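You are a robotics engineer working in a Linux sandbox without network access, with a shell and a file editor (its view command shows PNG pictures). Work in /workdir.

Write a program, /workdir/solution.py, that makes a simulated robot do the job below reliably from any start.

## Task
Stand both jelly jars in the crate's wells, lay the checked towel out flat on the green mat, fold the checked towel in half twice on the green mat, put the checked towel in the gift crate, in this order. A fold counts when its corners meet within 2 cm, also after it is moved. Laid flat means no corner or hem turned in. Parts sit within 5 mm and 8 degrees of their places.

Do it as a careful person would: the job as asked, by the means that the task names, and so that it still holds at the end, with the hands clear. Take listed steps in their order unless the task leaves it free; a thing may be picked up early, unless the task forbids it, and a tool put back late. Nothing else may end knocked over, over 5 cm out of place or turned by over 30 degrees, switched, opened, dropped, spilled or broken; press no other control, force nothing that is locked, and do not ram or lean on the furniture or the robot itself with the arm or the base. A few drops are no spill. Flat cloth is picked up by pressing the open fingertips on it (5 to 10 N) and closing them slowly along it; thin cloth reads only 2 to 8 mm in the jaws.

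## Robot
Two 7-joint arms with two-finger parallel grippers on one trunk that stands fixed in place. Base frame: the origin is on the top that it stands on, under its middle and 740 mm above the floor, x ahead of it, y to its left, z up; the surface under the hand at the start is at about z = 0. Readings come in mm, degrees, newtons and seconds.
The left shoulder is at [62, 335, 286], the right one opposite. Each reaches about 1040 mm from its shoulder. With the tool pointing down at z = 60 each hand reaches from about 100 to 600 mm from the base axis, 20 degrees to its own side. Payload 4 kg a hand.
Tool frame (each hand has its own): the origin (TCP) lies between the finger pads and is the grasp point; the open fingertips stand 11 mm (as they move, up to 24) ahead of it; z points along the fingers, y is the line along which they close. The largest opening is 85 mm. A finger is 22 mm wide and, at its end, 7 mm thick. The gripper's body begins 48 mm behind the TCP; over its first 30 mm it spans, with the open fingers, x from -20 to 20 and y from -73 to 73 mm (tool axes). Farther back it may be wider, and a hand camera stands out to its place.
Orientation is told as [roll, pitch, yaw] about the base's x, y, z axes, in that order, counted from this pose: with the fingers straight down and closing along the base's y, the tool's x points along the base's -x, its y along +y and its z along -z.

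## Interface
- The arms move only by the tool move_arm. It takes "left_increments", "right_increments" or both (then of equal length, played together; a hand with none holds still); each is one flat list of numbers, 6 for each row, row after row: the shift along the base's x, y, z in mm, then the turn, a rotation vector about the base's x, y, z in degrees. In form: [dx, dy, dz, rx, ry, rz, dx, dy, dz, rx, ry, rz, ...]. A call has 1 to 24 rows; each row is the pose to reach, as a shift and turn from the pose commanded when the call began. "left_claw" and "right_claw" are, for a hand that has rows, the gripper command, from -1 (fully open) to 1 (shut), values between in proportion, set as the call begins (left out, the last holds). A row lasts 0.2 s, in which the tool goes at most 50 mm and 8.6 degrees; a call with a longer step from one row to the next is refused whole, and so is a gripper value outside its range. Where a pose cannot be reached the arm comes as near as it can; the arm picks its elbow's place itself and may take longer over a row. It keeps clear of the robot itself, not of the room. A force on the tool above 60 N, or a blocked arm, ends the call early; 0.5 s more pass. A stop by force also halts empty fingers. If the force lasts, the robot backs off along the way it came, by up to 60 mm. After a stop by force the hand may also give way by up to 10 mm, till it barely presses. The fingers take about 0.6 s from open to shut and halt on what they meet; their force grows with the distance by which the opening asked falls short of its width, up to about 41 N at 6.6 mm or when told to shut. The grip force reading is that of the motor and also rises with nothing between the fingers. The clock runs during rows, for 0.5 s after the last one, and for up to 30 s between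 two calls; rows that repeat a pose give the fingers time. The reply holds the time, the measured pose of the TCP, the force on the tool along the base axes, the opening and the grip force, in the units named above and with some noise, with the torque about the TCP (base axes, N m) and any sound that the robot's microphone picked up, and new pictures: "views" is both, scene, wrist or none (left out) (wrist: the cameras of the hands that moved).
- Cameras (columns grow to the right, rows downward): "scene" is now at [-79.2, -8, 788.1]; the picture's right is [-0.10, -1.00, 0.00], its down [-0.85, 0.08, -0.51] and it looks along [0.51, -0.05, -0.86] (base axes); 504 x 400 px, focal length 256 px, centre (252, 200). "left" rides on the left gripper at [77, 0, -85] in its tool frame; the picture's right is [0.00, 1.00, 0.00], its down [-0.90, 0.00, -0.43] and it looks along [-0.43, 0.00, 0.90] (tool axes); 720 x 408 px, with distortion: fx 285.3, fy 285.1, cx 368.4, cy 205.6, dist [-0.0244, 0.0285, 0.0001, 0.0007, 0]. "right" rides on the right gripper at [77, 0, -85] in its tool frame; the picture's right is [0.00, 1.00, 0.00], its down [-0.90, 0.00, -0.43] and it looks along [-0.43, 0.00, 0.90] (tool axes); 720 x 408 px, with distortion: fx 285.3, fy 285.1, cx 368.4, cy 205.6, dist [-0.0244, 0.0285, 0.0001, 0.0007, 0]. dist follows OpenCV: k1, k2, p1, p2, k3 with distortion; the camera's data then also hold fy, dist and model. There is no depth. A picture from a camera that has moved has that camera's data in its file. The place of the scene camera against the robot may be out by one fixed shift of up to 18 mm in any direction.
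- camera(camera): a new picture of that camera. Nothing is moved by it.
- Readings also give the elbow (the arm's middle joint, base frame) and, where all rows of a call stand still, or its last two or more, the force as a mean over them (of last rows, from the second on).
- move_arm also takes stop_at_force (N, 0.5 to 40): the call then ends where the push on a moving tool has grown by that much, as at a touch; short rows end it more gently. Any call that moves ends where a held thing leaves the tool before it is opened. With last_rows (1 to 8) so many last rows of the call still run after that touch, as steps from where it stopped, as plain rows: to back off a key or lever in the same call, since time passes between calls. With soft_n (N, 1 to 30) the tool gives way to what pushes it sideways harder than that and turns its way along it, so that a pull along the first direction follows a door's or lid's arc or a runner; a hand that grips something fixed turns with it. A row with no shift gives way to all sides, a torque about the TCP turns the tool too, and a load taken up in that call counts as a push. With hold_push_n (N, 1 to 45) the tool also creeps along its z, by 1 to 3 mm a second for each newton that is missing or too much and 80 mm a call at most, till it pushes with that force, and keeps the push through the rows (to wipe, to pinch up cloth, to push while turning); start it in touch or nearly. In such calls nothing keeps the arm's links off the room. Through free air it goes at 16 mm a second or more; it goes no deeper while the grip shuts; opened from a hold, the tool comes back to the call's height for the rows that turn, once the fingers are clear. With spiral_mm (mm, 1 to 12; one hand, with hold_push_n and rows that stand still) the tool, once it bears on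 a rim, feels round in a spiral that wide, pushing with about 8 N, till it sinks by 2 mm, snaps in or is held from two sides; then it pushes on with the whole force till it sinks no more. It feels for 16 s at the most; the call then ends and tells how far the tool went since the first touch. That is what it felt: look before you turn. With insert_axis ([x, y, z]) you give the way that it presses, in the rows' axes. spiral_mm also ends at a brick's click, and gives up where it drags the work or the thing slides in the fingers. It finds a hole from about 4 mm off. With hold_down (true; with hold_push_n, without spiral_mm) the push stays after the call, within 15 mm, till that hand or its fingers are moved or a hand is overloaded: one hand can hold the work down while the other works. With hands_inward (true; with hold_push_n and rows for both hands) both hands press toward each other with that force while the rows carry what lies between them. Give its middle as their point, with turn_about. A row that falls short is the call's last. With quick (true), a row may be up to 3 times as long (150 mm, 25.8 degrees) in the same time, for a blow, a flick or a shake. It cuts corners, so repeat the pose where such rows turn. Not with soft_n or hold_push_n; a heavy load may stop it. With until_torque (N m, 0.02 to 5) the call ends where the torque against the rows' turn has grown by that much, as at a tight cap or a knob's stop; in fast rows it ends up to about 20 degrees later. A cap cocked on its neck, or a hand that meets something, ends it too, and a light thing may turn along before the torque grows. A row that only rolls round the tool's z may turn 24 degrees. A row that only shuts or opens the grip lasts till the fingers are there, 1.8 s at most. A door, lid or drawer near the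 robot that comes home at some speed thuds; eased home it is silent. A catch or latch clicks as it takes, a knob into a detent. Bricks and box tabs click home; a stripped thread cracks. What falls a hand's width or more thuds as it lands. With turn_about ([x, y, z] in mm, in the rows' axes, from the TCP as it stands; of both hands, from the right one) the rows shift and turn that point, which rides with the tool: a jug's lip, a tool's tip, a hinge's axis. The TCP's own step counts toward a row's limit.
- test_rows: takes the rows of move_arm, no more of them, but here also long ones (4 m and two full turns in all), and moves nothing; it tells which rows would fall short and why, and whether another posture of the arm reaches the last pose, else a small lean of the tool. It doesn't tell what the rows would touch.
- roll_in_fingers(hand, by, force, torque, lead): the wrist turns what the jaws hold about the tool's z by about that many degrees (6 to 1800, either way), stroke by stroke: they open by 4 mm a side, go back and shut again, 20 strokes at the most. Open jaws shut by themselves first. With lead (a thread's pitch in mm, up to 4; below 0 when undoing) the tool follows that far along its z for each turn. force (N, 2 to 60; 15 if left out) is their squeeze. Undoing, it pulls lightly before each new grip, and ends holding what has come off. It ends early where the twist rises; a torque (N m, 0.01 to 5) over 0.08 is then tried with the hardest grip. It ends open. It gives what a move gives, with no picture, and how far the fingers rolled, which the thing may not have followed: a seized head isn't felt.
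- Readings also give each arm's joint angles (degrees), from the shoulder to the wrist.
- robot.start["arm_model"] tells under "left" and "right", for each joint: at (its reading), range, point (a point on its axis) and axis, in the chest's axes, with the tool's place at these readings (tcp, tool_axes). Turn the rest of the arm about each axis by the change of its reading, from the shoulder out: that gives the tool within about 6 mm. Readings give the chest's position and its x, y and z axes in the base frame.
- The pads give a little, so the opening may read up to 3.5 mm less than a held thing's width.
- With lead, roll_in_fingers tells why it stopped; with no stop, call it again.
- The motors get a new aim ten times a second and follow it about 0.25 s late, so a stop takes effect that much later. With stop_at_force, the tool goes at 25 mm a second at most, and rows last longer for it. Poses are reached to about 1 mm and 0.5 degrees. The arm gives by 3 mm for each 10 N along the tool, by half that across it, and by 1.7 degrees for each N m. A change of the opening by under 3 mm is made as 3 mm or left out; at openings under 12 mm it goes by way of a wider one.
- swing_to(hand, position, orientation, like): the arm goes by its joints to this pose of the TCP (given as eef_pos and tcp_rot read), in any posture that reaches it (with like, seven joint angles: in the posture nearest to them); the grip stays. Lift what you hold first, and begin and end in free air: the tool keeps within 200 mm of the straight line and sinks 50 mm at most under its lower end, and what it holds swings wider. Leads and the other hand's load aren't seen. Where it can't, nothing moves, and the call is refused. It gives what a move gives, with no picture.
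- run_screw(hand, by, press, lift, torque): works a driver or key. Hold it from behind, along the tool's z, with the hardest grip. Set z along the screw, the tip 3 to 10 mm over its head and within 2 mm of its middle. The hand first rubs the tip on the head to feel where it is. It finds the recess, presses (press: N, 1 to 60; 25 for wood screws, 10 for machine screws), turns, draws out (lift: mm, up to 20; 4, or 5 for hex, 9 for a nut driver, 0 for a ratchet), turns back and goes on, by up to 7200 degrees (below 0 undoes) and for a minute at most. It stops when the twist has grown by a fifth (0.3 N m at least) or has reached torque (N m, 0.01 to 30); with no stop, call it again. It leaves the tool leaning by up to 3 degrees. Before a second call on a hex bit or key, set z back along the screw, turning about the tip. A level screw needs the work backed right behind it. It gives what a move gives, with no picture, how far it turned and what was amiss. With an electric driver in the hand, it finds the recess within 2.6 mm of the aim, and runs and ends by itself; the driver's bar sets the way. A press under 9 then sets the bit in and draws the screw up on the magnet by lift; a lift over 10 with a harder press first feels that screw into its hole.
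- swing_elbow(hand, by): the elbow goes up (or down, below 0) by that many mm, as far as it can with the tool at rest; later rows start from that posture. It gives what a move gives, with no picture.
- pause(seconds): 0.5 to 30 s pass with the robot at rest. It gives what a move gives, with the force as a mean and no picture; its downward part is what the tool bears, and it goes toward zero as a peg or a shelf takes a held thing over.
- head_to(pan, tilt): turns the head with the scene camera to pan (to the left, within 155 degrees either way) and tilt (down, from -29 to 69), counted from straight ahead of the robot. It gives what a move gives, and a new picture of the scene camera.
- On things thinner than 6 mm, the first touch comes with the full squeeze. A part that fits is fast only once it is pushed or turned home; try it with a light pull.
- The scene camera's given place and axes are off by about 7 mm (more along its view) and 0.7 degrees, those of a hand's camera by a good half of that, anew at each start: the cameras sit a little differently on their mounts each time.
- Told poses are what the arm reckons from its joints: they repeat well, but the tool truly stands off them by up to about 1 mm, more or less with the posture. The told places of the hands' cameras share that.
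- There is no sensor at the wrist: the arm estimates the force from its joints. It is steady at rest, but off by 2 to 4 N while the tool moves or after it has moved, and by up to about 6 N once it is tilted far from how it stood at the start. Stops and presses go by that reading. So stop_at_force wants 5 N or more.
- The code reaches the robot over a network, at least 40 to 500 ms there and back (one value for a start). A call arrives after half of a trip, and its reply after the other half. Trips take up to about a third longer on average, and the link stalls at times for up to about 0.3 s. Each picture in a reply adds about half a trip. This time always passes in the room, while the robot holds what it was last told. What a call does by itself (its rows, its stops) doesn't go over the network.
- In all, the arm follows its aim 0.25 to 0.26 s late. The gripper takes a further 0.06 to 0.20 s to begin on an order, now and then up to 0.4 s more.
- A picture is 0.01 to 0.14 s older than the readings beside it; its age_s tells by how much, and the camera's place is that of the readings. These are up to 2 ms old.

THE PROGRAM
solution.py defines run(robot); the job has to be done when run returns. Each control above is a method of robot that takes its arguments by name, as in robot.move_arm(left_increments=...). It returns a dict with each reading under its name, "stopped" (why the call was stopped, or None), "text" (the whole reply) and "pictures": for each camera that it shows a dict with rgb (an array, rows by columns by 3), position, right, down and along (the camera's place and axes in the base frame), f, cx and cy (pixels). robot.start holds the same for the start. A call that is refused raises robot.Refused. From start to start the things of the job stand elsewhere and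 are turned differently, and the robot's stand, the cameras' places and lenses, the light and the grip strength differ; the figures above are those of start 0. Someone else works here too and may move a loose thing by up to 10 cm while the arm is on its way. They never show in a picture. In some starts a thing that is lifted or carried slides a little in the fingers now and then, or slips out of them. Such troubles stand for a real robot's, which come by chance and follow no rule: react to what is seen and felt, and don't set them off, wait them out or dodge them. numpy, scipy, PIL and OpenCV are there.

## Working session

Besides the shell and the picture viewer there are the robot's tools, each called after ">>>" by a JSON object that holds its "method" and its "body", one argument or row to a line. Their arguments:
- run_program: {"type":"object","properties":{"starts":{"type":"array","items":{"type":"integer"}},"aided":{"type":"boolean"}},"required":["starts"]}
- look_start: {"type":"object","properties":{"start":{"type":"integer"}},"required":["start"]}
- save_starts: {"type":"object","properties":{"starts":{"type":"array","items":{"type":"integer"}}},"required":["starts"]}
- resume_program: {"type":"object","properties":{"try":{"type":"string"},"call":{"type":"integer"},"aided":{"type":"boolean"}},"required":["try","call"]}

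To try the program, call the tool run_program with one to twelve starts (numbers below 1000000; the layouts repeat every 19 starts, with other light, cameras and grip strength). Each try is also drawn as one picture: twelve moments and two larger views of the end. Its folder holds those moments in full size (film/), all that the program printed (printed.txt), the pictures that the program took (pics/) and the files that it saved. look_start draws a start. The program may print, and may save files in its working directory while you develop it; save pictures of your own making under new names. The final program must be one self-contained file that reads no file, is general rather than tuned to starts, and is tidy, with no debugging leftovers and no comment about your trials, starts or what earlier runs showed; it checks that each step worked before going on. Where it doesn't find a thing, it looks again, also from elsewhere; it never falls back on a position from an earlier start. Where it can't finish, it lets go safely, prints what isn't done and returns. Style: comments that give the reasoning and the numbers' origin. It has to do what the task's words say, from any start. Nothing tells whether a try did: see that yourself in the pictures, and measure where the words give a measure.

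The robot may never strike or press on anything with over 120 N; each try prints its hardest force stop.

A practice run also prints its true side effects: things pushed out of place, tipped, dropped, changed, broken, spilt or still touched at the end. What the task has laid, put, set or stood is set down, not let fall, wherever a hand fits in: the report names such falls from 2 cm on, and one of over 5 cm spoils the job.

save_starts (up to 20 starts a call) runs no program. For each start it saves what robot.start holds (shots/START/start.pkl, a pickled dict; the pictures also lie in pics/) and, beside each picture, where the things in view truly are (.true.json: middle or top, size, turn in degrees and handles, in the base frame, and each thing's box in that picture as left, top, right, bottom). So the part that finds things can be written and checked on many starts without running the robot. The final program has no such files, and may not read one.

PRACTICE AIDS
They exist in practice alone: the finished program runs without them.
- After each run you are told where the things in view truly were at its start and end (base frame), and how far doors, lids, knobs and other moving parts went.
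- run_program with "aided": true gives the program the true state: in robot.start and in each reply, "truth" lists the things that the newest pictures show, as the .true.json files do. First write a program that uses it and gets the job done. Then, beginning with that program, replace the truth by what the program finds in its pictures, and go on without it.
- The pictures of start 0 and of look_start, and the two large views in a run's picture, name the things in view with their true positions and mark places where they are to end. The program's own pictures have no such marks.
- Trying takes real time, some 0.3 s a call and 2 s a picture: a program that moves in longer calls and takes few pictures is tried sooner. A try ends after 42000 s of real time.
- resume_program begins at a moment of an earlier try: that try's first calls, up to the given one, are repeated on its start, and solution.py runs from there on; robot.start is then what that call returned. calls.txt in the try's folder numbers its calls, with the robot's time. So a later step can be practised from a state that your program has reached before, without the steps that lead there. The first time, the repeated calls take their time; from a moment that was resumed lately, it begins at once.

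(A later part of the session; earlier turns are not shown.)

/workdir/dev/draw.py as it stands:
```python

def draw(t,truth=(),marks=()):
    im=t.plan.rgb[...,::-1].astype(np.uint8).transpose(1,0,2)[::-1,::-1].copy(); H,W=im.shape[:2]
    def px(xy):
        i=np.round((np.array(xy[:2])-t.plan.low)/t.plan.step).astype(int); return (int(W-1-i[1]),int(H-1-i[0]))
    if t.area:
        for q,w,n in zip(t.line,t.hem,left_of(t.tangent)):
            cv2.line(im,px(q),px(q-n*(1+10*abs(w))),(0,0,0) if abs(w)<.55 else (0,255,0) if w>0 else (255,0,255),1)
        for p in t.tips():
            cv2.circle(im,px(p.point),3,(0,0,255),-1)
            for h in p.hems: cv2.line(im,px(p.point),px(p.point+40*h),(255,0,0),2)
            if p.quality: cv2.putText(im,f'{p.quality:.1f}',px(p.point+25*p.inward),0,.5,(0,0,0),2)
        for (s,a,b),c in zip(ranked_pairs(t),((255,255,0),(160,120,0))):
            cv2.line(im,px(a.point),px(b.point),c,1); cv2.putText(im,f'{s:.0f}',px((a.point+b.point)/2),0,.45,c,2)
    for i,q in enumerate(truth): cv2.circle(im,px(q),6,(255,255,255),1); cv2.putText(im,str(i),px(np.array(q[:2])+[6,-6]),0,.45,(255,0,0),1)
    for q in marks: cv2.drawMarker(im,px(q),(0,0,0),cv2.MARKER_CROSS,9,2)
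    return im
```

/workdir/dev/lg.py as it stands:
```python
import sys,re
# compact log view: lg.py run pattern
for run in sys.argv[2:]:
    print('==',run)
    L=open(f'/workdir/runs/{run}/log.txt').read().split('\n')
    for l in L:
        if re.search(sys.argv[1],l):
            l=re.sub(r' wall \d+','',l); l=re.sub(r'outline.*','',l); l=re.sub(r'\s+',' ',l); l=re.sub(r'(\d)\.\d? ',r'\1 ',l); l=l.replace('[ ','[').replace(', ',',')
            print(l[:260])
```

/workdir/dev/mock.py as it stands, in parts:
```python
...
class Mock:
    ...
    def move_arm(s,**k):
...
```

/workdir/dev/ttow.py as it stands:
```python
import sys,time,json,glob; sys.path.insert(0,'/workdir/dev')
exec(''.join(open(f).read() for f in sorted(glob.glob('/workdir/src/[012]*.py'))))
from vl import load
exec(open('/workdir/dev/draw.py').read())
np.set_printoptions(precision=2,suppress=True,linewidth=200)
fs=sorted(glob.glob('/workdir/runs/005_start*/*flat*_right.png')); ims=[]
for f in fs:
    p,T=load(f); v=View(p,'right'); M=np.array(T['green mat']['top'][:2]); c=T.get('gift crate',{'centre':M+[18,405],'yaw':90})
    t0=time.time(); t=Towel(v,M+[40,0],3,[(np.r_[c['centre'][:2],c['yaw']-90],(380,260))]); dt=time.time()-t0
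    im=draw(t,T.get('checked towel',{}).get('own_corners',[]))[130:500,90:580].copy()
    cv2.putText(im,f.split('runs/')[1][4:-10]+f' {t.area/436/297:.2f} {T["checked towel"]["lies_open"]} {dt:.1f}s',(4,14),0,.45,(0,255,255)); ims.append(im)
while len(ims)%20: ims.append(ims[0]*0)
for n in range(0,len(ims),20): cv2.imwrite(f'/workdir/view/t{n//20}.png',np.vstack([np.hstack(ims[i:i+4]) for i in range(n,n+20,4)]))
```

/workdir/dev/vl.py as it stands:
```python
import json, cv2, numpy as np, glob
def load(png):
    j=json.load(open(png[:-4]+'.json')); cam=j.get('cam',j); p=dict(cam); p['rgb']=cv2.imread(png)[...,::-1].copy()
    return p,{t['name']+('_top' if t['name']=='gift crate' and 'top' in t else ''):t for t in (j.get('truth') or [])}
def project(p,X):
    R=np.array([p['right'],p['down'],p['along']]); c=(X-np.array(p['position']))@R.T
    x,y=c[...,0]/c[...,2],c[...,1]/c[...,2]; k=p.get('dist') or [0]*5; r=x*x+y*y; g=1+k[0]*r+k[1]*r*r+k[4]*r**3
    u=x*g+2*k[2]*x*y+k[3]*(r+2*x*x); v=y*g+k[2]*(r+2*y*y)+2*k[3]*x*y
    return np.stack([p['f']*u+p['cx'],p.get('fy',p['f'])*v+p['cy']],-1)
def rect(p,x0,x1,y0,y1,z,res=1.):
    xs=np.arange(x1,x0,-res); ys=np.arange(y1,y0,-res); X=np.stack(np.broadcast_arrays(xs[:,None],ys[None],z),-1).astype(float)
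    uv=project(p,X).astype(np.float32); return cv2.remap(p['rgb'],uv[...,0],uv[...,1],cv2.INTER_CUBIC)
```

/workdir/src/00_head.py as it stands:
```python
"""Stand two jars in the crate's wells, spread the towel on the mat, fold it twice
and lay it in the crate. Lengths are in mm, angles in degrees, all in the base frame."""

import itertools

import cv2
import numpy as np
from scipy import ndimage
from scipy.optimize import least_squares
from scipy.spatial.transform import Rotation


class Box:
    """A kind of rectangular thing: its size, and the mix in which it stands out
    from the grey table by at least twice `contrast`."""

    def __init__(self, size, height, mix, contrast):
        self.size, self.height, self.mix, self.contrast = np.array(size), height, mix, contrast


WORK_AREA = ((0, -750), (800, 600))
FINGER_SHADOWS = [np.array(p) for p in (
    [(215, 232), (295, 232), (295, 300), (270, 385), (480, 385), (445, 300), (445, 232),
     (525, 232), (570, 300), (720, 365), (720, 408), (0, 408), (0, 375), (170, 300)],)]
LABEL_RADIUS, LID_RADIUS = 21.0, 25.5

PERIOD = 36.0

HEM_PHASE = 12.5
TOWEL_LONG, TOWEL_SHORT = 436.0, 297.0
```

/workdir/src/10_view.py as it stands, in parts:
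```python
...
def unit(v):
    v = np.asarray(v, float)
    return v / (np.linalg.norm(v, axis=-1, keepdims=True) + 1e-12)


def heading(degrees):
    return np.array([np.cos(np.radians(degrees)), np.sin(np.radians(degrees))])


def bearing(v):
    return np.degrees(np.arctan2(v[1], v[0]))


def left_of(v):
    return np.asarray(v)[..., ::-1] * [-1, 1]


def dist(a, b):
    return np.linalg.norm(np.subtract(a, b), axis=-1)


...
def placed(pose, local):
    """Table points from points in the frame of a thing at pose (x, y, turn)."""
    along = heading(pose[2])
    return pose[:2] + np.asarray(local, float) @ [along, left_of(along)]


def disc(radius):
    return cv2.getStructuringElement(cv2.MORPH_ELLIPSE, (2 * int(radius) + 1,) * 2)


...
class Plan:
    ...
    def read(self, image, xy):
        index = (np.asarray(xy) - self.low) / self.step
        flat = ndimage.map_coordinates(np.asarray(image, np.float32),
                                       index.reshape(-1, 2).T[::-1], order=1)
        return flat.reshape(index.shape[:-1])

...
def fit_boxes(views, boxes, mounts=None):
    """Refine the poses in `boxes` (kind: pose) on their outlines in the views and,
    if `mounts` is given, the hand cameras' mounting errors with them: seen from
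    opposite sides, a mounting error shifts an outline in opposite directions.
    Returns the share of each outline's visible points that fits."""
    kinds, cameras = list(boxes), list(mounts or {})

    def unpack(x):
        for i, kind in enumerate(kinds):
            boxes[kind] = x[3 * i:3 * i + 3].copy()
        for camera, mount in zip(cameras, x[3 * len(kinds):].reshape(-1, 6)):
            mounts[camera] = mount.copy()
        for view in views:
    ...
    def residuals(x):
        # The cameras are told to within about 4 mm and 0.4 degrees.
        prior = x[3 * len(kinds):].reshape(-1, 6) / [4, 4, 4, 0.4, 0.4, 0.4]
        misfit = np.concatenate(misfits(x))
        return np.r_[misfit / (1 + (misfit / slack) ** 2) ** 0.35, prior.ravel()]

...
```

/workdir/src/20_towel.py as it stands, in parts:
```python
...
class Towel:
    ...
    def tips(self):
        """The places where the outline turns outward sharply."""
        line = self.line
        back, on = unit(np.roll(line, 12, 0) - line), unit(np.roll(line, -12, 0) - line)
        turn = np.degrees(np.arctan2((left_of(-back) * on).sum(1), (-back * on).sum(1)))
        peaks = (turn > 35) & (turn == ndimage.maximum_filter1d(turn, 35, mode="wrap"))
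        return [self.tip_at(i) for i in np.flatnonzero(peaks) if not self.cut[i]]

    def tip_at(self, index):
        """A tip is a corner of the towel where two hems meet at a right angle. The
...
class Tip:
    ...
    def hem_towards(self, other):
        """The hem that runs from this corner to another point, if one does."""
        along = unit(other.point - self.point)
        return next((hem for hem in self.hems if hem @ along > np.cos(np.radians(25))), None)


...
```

View /workdir/view/a.png

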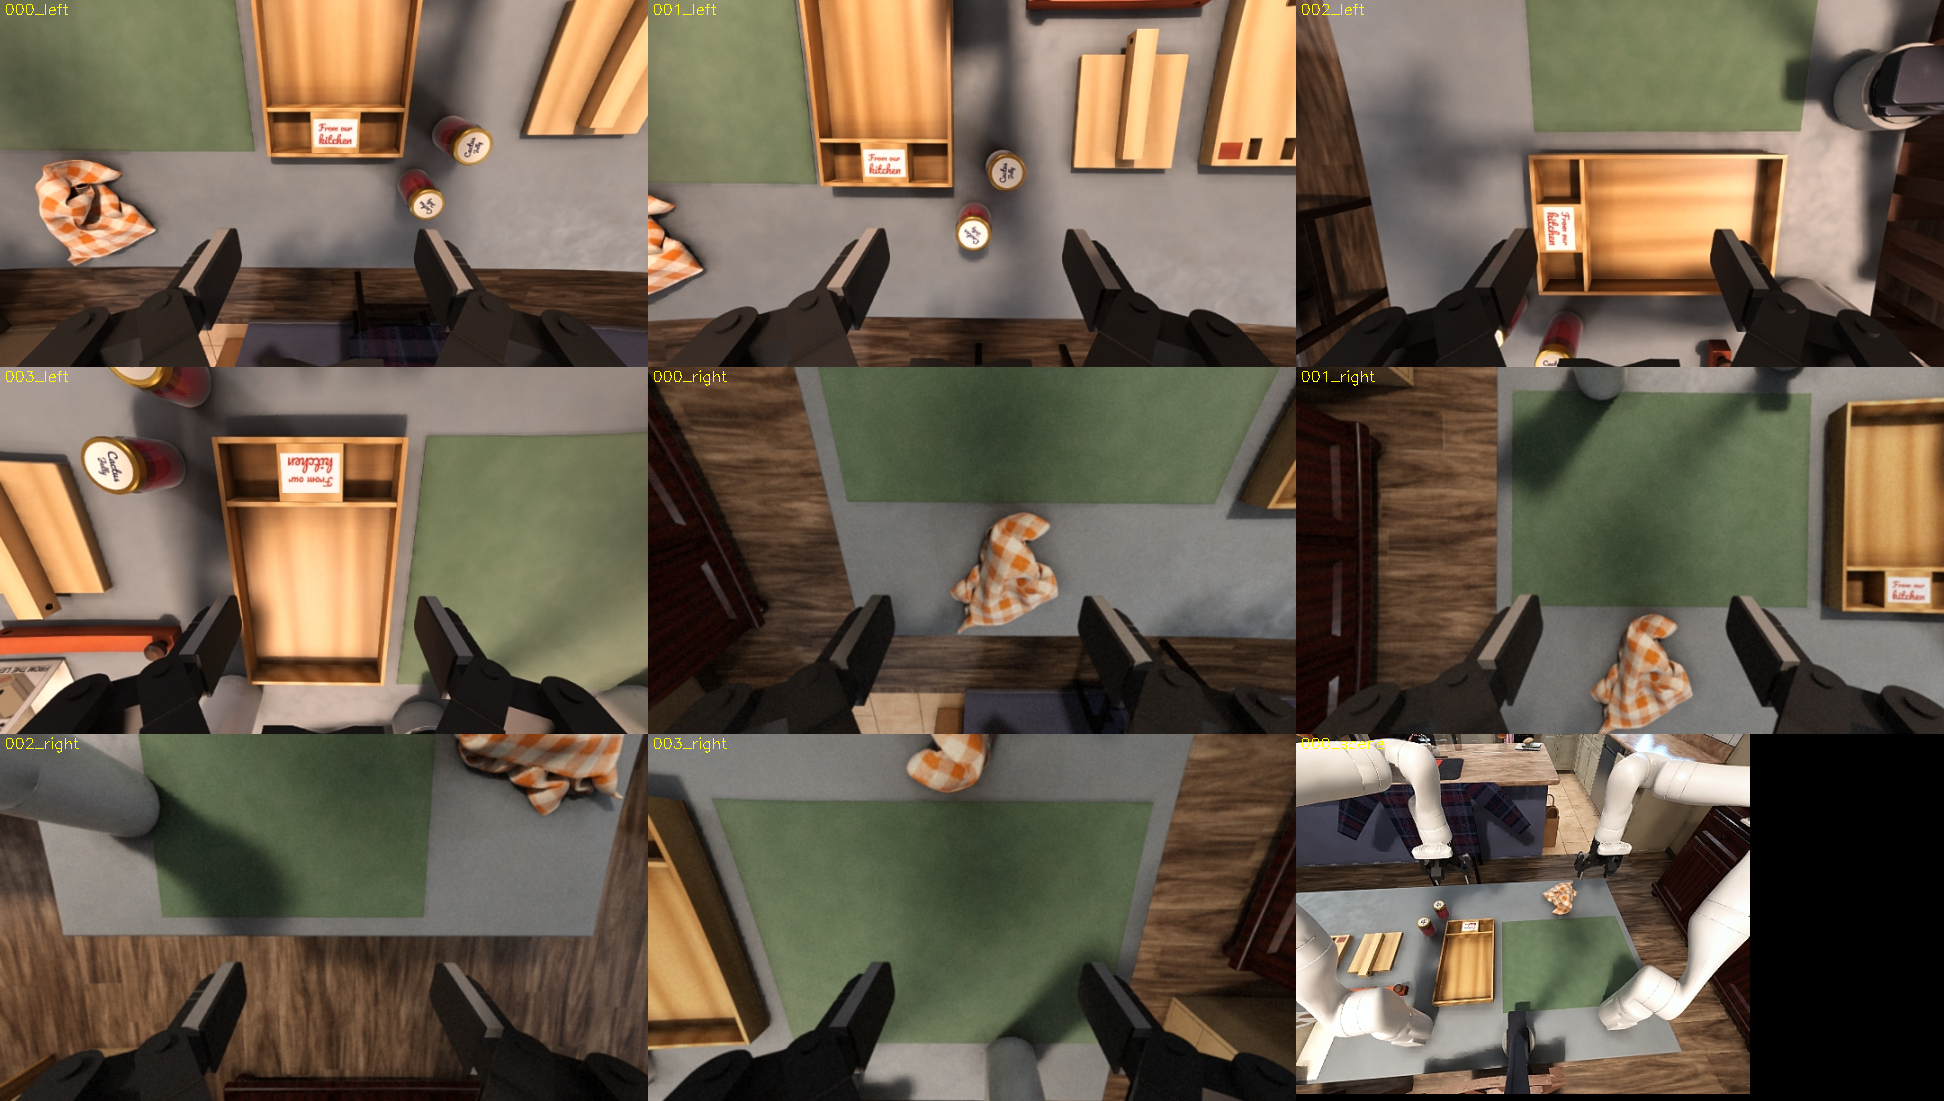

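```bash
cd /workdir && python3 dev/lg.py 'stretch' 005_start1 005_start3 005_start7 005_start11 005_start5 | cut -c1-250; cat > /tmp/fm.py <<'E'
import cv2,glob,numpy as np
ims=np.array([cv2.imread(f) for f in glob.glob('/workdir/shots/*/pics/000_[lr]*.png')]+[cv2.imread(f) for f in glob.glob('/workdir/runs/004*/pics/00[123]_[lr]*.png')]).astype(float)
m=ims.mean(0).astype(np.uint8); m=np.clip(m*1.6,0,255).astype(np.uint8)
P=np.array([(232,244),(278,244),(278,305),(240,385),(232,400),(505,400),(497,385),(452,305),(452,244),(498,244),(545,305),(600,322),(720,385),(720,408),(0,408),(0,385),(130,322),(185,305)])
cv2.polylines(m,[P],True,(0,255,255))
cv2.imwrite('/workdir/view/a.png',cv2.resize(m,None,fx=2,fy=2))
import json
print(np.array([[json.load(open(f))[k] for k in('f','cx','cy')] for f in glob.glob('/workdir/shots/*/pics/000_left.json')]).round(0).T)
E
python3 /tmp/fm.py
```

```text
== 005_start1
7 stretch t 19 stopped in row 5 (right hand): the force on the tool changed by as much as was asked; the l:[504 5 346 89 -0 9.8] F[-1.2,0.5,-0.8] w1 r:[504 -384 347 -90 0 -30.1] F[-0.5,4.1,1.6] w1.9
18 stretch t 55 l:[505 44 350 87 0 9.9] F[1.4,1.4,-1.6] w3 r:[505 -425 350 -92 -0 -30.1] F[0.0,0.0,0.7] w0.0
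29 stretch t 95 l:[505 44 350 172 -0 9.5] F[1.1,-1.4,-2.7] w6 r:[505 -425 350 -7 -0 -30.3] F[-0.6,1.3,0.3] w2.4
== 005_start3
7 stretch t 17 stopped in row 6 (right hand): the force on the tool changed by as much as was asked; the l:[505 14 348 90 0 10.2] F[0.7,-3.4,1.0] w1 r:[505 -396 348 -90 0 -30.1] F[-1.4,3.4,0.6] w1.9
18 stretch t 51 stopped in row 7 (right hand): the force on the tool changed by as much as was asked; the l:[504 17 349 89 -0 10.6] F[1.8,-4.2,-0.2] w1 r:[504 -398 350 -89 -0 -30.5] F[-0.6,2.4,0.2] w1.6
29 stretch t 79 stopped in row 2 (left hand): the force on the tool changed by as much as was asked; the c l:[504 -16 348 88 0 9.6] F[1.4,-4.1,-0.2] w2 r:[505 -361 349 -90 0 -30.6] F[0.1,3.0,0.3] w1.6
== 005_start7
7 stretch t 16 stopped in row 7 (left hand): the force on the tool changed by as much as was asked; the c l:[504 -25 348 89 -0 10.4] F[-0.1,-3.4,0.9] w1 r:[505 -454 349 -90 0 -30 ] F[-0.1,4.6,-0.2] w2.4
18 stretch t 48 stopped in row 3 (right hand): the force on the tool changed by as much as was asked; the l:[504 -59 347 22 0 10.3] F[0.2,-2.4,1.0] w1 r:[504 -420 348 -67 0 -30.2] F[0.8,3.9,0.6] w3.1
29 stretch t 79 stopped in row 4 (left hand): the force on the tool changed by as much as was asked; the c l:[503 -56 347 7 -0 10.2] F[-0.2,-2.2,-1.1] w1 r:[504 -423 349 -81 0 -30.4] F[0.5,3.5,1.0] w3.1
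== 005_start11
7 stretch t 20 stopped in row 4 (right hand): the force on the tool changed by as much as was asked; the l:[452 -51 347 89 0 10.1] F[-1.5,-2.1,-0.7] w2 r:[454 -428 346 -89 0 -30.3] F[-0.8,2.1,-3.3] w2.9
18 stretch t 56 l:[344 -18 270 128 -0 6.6] F[-0.9,-0.3,-0.3] w0 r:[346 -439 287 -129 -8 -27.9] F[-0.5,1.8,-3.5] w0.0
19 stretch t 62 l:[454 -4 350 131 -0 10.3] F[-1.7,0.1,-0.2] w0 r:[455 -475 349 -138 -0 -29.7] F[-1.1,1.5,-3.6] w0.0
30 stretch t 96 l:[337 -20 267 129 -0 6.1] F[-2.8,0.7,-2.8] w0 r:[338 -439 289 -129 -9 -27.8] F[-1.0,1.0,-3.7] w0.0
31 stretch t 103 l:[454 -4 350 131 -0 10.3] F[-2.2,0.2,-0.7] w0 r:[453 -475 349 -138 0 -29.8] F[-0.9,0.3,-4.1] w0.0
== 005_start5
7 stretch t 17 stopped in row 6 (right hand): the force on the tool changed by as much as was asked; the l:[503 14 347 89 0 10.3] F[-0.8,-2.5,-1.4] w2 r:[505 -395 348 -89 0 -30.2] F[-1.3,3.5,-1.5] w1.5
18 stretch t 48 stopped in row 5 (right hand): the force on the tool changed by as much as was asked; the l:[503 7 349 88 0 9.7] F[-0.1,-2.1,-0.1] w2 r:[505 -388 349 -91 -0 -30.4] F[-1.6,2.0,-0.3] w2.5
29 stretch t 82 stopped in row 7 (left hand): the force on the tool changed by as much as was asked; the c l:[504 26 349 85 -0 9.9] F[-1.4,-1.1,-0.4] w2 r:[504 -406 349 -94 -0 -30.3] F[-1.1,1.7,-1.2] w2.5
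[[285. 285. 285. 285. 285. 285. 285. 285. 285. 285. 285. 285. 285. 285.
  285. 285. 285. 285. 285.]
 [368. 368. 368. 368. 368. 368. 368. 368. 368. 368. 368. 368. 368. 368.
  368. 368. 368. 368. 368.]
 [206. 206. 206. 206. 206. 206. 206. 206. 206. 206. 206. 206. 206. 206.
  206. 206. 206. 206. 206.]]
```

View /workdir/view/a.png

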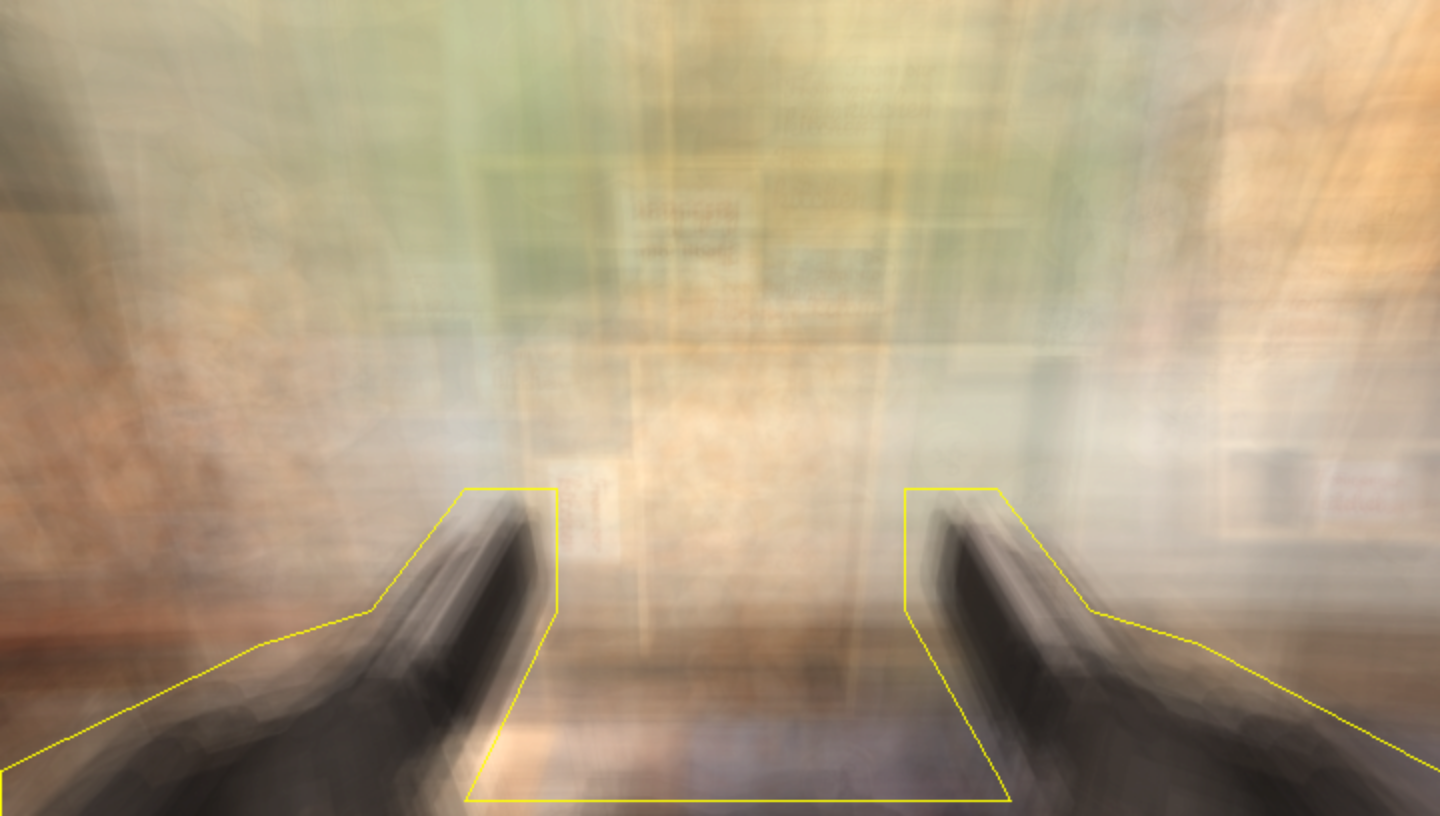

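```bash
cd /workdir && python3 - <<'E'
import re
p='src/00_head.py'; s=open(p).read()
s=s[:s.index('FINGER_SHADOWS')]+'''FINGER_SHADOWS = [np.array([
    (232, 242), (278, 242), (278, 305), (232, 400), (505, 400), (452, 305), (452, 242), (498, 242),
    (545, 305), (600, 322), (720, 385), (720, 408), (0, 408), (0, 385), (130, 322), (185, 305)])]
LABEL_RADIUS, LID_RADIUS = 21.0, 25.5

PERIOD = 36.0

HEM_PHASE = 13.7
TOWEL_LONG, TOWEL_SHORT = 436.0, 297.0

HANDS = ("left", "right")
SIDE = {"left": 1, "right": -1}
FINGERS_DOWN = np.diag([-1.0, 1, -1])
FINGER = 23.0
WRIST = 310.0
CAMERA = np.array([77.0, 0, -85])
CAMERA_TILT = 25.5
NEAREST, FARTHEST = 272.0, 700.0
OPEN = 85.0
TRAVEL = 140.0

JAR_RADIUS, JAR_HEIGHT, JAR_GRASP = 28.0, 82.0, 41.0
CRATE_FLOOR = 5.0
WELLS = np.array([(136.5, -67), (136.5, 67)])
BAY_MIDDLE, BAY_SIZE = np.array([-34.0, 0]), np.array([267.0, 196])


class Setback(Exception):
    """A step did not come off; the message says what was seen or felt."""

'''
open(p,'w').write(s)
p='src/10_view.py'; s=open(p).read()
s=s.replace("/ [4, 4, 4, 0.4, 0.4, 0.4]","/ [3, 3, 5, 0.4, 0.4, 0.4]").replace("Returns the share of each outline's visible points that fits.","Returns how many points of each outline fit to a pixel.")
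s=s.replace('''def disc(radius):''','''def local_to(pose, xy):
    along = heading(pose[2])
    return (np.asarray(xy, float) - pose[:2]) @ np.array([along, left_of(along)]).T


def wrapped(degrees, middle=0):
    return (degrees - middle + 180) % 360 - 180 + middle


def disc(radius):''')
s=s.replace('''        along = heading(pose[2])
        local = (self.xy - pose[:2]) @ np.array([along, left_of(along)]).T
        return (np.abs(local) < np.asarray(size) / 2).all(-1)''','''        return (np.abs(local_to(pose, self.xy)) < np.asarray(size) / 2).all(-1)''')
open(p,'w').write(s)
p='src/20_towel.py'; s=open(p).read()
s=s.replace('''        return [self.tip_at(i) for i in np.flatnonzero(peaks) if not self.cut[i]]
''','''        found = [self.tip_at(i) for i in np.flatnonzero(peaks) if not self.cut[i]]
        found.sort(key=lambda tip: -tip.quality)
        return [tip for i, tip in enumerate(found)
                if all(dist(tip.point, better.point) > 30 for better in found[:i])]
''').replace("np.radians(25))), None)","np.radians(20))), None)")
open(p,'w').write(s)
E
cat > src/30_arms.py <<'E'
# ---------------------------------------------------------------- moving the arms

def hand_pose(xy, z, yaw, lean=(0, 0)):
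    """A pose is the place of the shut fingertips, the hand's yaw, and how far the
    wrist leans from upright towards x and y. The fingers close across the yaw's heading."""
    return np.array([xy[0], xy[1], z, yaw, lean[0], lean[1]], float)


def shifted(pose, by=(0, 0), z=None):
    return hand_pose(pose[:2] + by, pose[2] if z is None else z, pose[3], pose[4:])


def tool_frame(pose):
    lean = Rotation.from_rotvec([-pose[5], pose[4], 0], degrees=True)
    axes = (lean * Rotation.from_euler("z", pose[3], degrees=True)).as_matrix() @ FINGERS_DOWN
    return pose[:3] - FINGER * axes[:, 2], axes


def camera_pose(xy, z, yaw, pitch):
    """The pose that puts a hand's camera at a place; at CAMERA_TILT it looks straight down."""
    pose = hand_pose((0, 0), 0, yaw, pitch * heading(yaw))
    tcp, axes = tool_frame(pose)
    pose[:3] = np.r_[xy, z] - tcp - axes @ CAMERA
    return pose


def wrist_offset(hand, pose):
    """The way from the shoulder to the wrist, whose length the elbow limits."""
    lean = np.radians(np.hypot(*pose[4:]))
    up = np.r_[np.sin(lean) * unit(pose[4:]), np.cos(lean)]
    return pose[:3] + (FINGER + WRIST) * up - (62, 335 * SIDE[hand], 286)


def in_reach(hand, pose, margin=6):
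    span = np.linalg.norm(wrist_offset(hand, pose))
    return NEAREST + margin < span < FARTHEST - margin


def leaned_into_reach(hand, pose):
    pose = pose.copy()
    while not in_reach(hand, pose, 0) and np.hypot(*pose[4:]) < 55:
        offset = wrist_offset(hand, pose)
        step = unit(offset[:2]) * (0.5 if np.linalg.norm(offset) < 2 * NEAREST else -0.5)
        pose[4:] += step
        if step @ offset[:2] < 0 and np.linalg.norm(offset[:2]) < 50:
            break
    return pose


def level_pose(hand, xy, z, yaw):
    """The most upright pose in reach that keeps both fingertips level, or None.
    Leaning far towards the camera's side would lower the camera onto the table."""
    for lean in sorted(range(-24, 46), key=abs):
        pose = hand_pose(xy, z, yaw, lean * heading(yaw))
        if in_reach(hand, pose):
            return pose
    return None


def subdivided(ways, step, turn):
    """Waypoints (hands by points by 6) with points put in between, in step for all hands."""
    points = [ways[:, 0]]
    for a, b in zip(np.moveaxis(ways[:, :-1], 1, 0), np.moveaxis(ways[:, 1:], 1, 0)):
        angle = np.abs(b[:, 3] - a[:, 3]) + dist(a[:, 4:], b[:, 4:])
        count = int(max(dist(a[:, :3], b[:, :3]).max() / step, angle.max() / turn)) + 1
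        points += list(np.linspace(a, b, count + 1)[1:])
    return np.stack(points, 1)


def increments(frames, origin):
    return [float(v) for tcp, axes in frames for v in np.r_[
        tcp - origin[0], Rotation.from_matrix(axes @ origin[1].T).as_rotvec(degrees=True)]]


class Arms:
    """Moves the hands along paths: a dict that gives a list of poses for each hand."""

    def __init__(self, robot):
        self.robot, self.reading = robot, robot.start

    def frame(self, hand):
        turn = Rotation.from_euler("xyz", self.reading[hand + "_tcp_rot"], degrees=True)
        return np.array(self.reading[hand + "_eef_pos"], float), turn.as_matrix() @ FINGERS_DOWN

    def pose(self, hand):
        tcp, axes = self.frame(hand)
        tip, up = tcp + FINGER * axes[:, 2], -axes[:, 2]
        lean = unit(up[:2]) * np.degrees(np.arccos(min(up[2], 1)))
        upright = Rotation.from_rotvec([lean[1], -lean[0], 0], degrees=True).apply(-axes[:, 0])
        return hand_pose(tip, tip[2], wrapped(bearing(upright), 130 * SIDE[hand]), lean)

    def width(self, hand):
        return self.reading[hand + "_grip_width"]

    def rows(self, paths, step, turn):
        """The poses of each hand row by row, leaned where the arm needs it."""
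        count = max(map(len, paths.values())) + 1
        ways = [[self.pose(hand), *path] for hand, path in paths.items()]
        ways = subdivided(np.array([way + way[-1:] * (count - len(way)) for way in ways]), step, turn)
        for hand, way in zip(paths, ways):
            way[1:] = np.reshape([leaned_into_reach(hand, pose) for pose in way[1:]], (-1, 6))
        return dict(zip(paths, subdivided(ways, step, turn)[:, 1:]))

    def can_follow(self, paths):
        step = 120
        while max(map(len, (rows := self.rows(paths, step, step / 2)).values())) > 24:
            step *= 1.3
        try:
            reply = self.robot.test_rows(**{
                hand + "_increments": increments(map(tool_frame, way), self.frame(hand))
                for hand, way in rows.items()})
        except self.robot.Refused:
            return False
        return "fall short" not in reply["text"]

    def move(self, paths, openings=None, step=45, rest=0, views=None, **options):
        """Follow the paths, at most `step` mm a row, then stand for `rest` rows. The
        openings are set at the outset. Returns False where a guarded move is stopped."""
        rows = self.rows({hand: path or [self.pose(hand)] for hand, path in paths.items()}, step, 8.2)
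        frames = {hand: [tool_frame(pose) for pose in [*way, *way[-1:].repeat(rest, 0)]]
                  for hand, way in rows.items()}
        origins = {hand: self.frame(hand) for hand in paths}
        for hand, opening in (openings or {}).items():
            options[hand + "_claw"] = 1 - 2 * opening / OPEN
        count = max(map(len, frames.values()))
        for first in range(0, count, 24):
            for hand, way in frames.items():
                options[hand + "_increments"] = increments(way[first:first + 24], origins[hand])
                origins[hand] = way[first:first + 24][-1]
            if views and first + 24 >= count:
                options["views"] = views
            self.reading = self.robot.move_arm(**options)
            if self.reading["stopped"]:
                if "stop_at_force" in options:
                    return False
                raise Setback(self.reading["stopped"])
        if "hold_push_n" not in options:
            for hand, way in rows.items():
                # The first move after a press ends a few mm off in height.
                if (np.abs(self.pose(hand) - way[-1]) > (8, 8, 15, 6, 6, 6)).any():
                    raise Setback(f"the {hand} hand fell short")
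        return True

    def over(self, poses):
        """Paths that rise clear of jars and cloth, cross over and come down to the poses."""
        paths = {}
        for hand, pose in poses.items():
            here = self.pose(hand)
            paths[hand] = [shifted(p, z=max(p[2], TRAVEL)) for p in (here, pose)] + [pose]
        return paths


E
python3 dev/ttow.py
```

```text
(no output)
```

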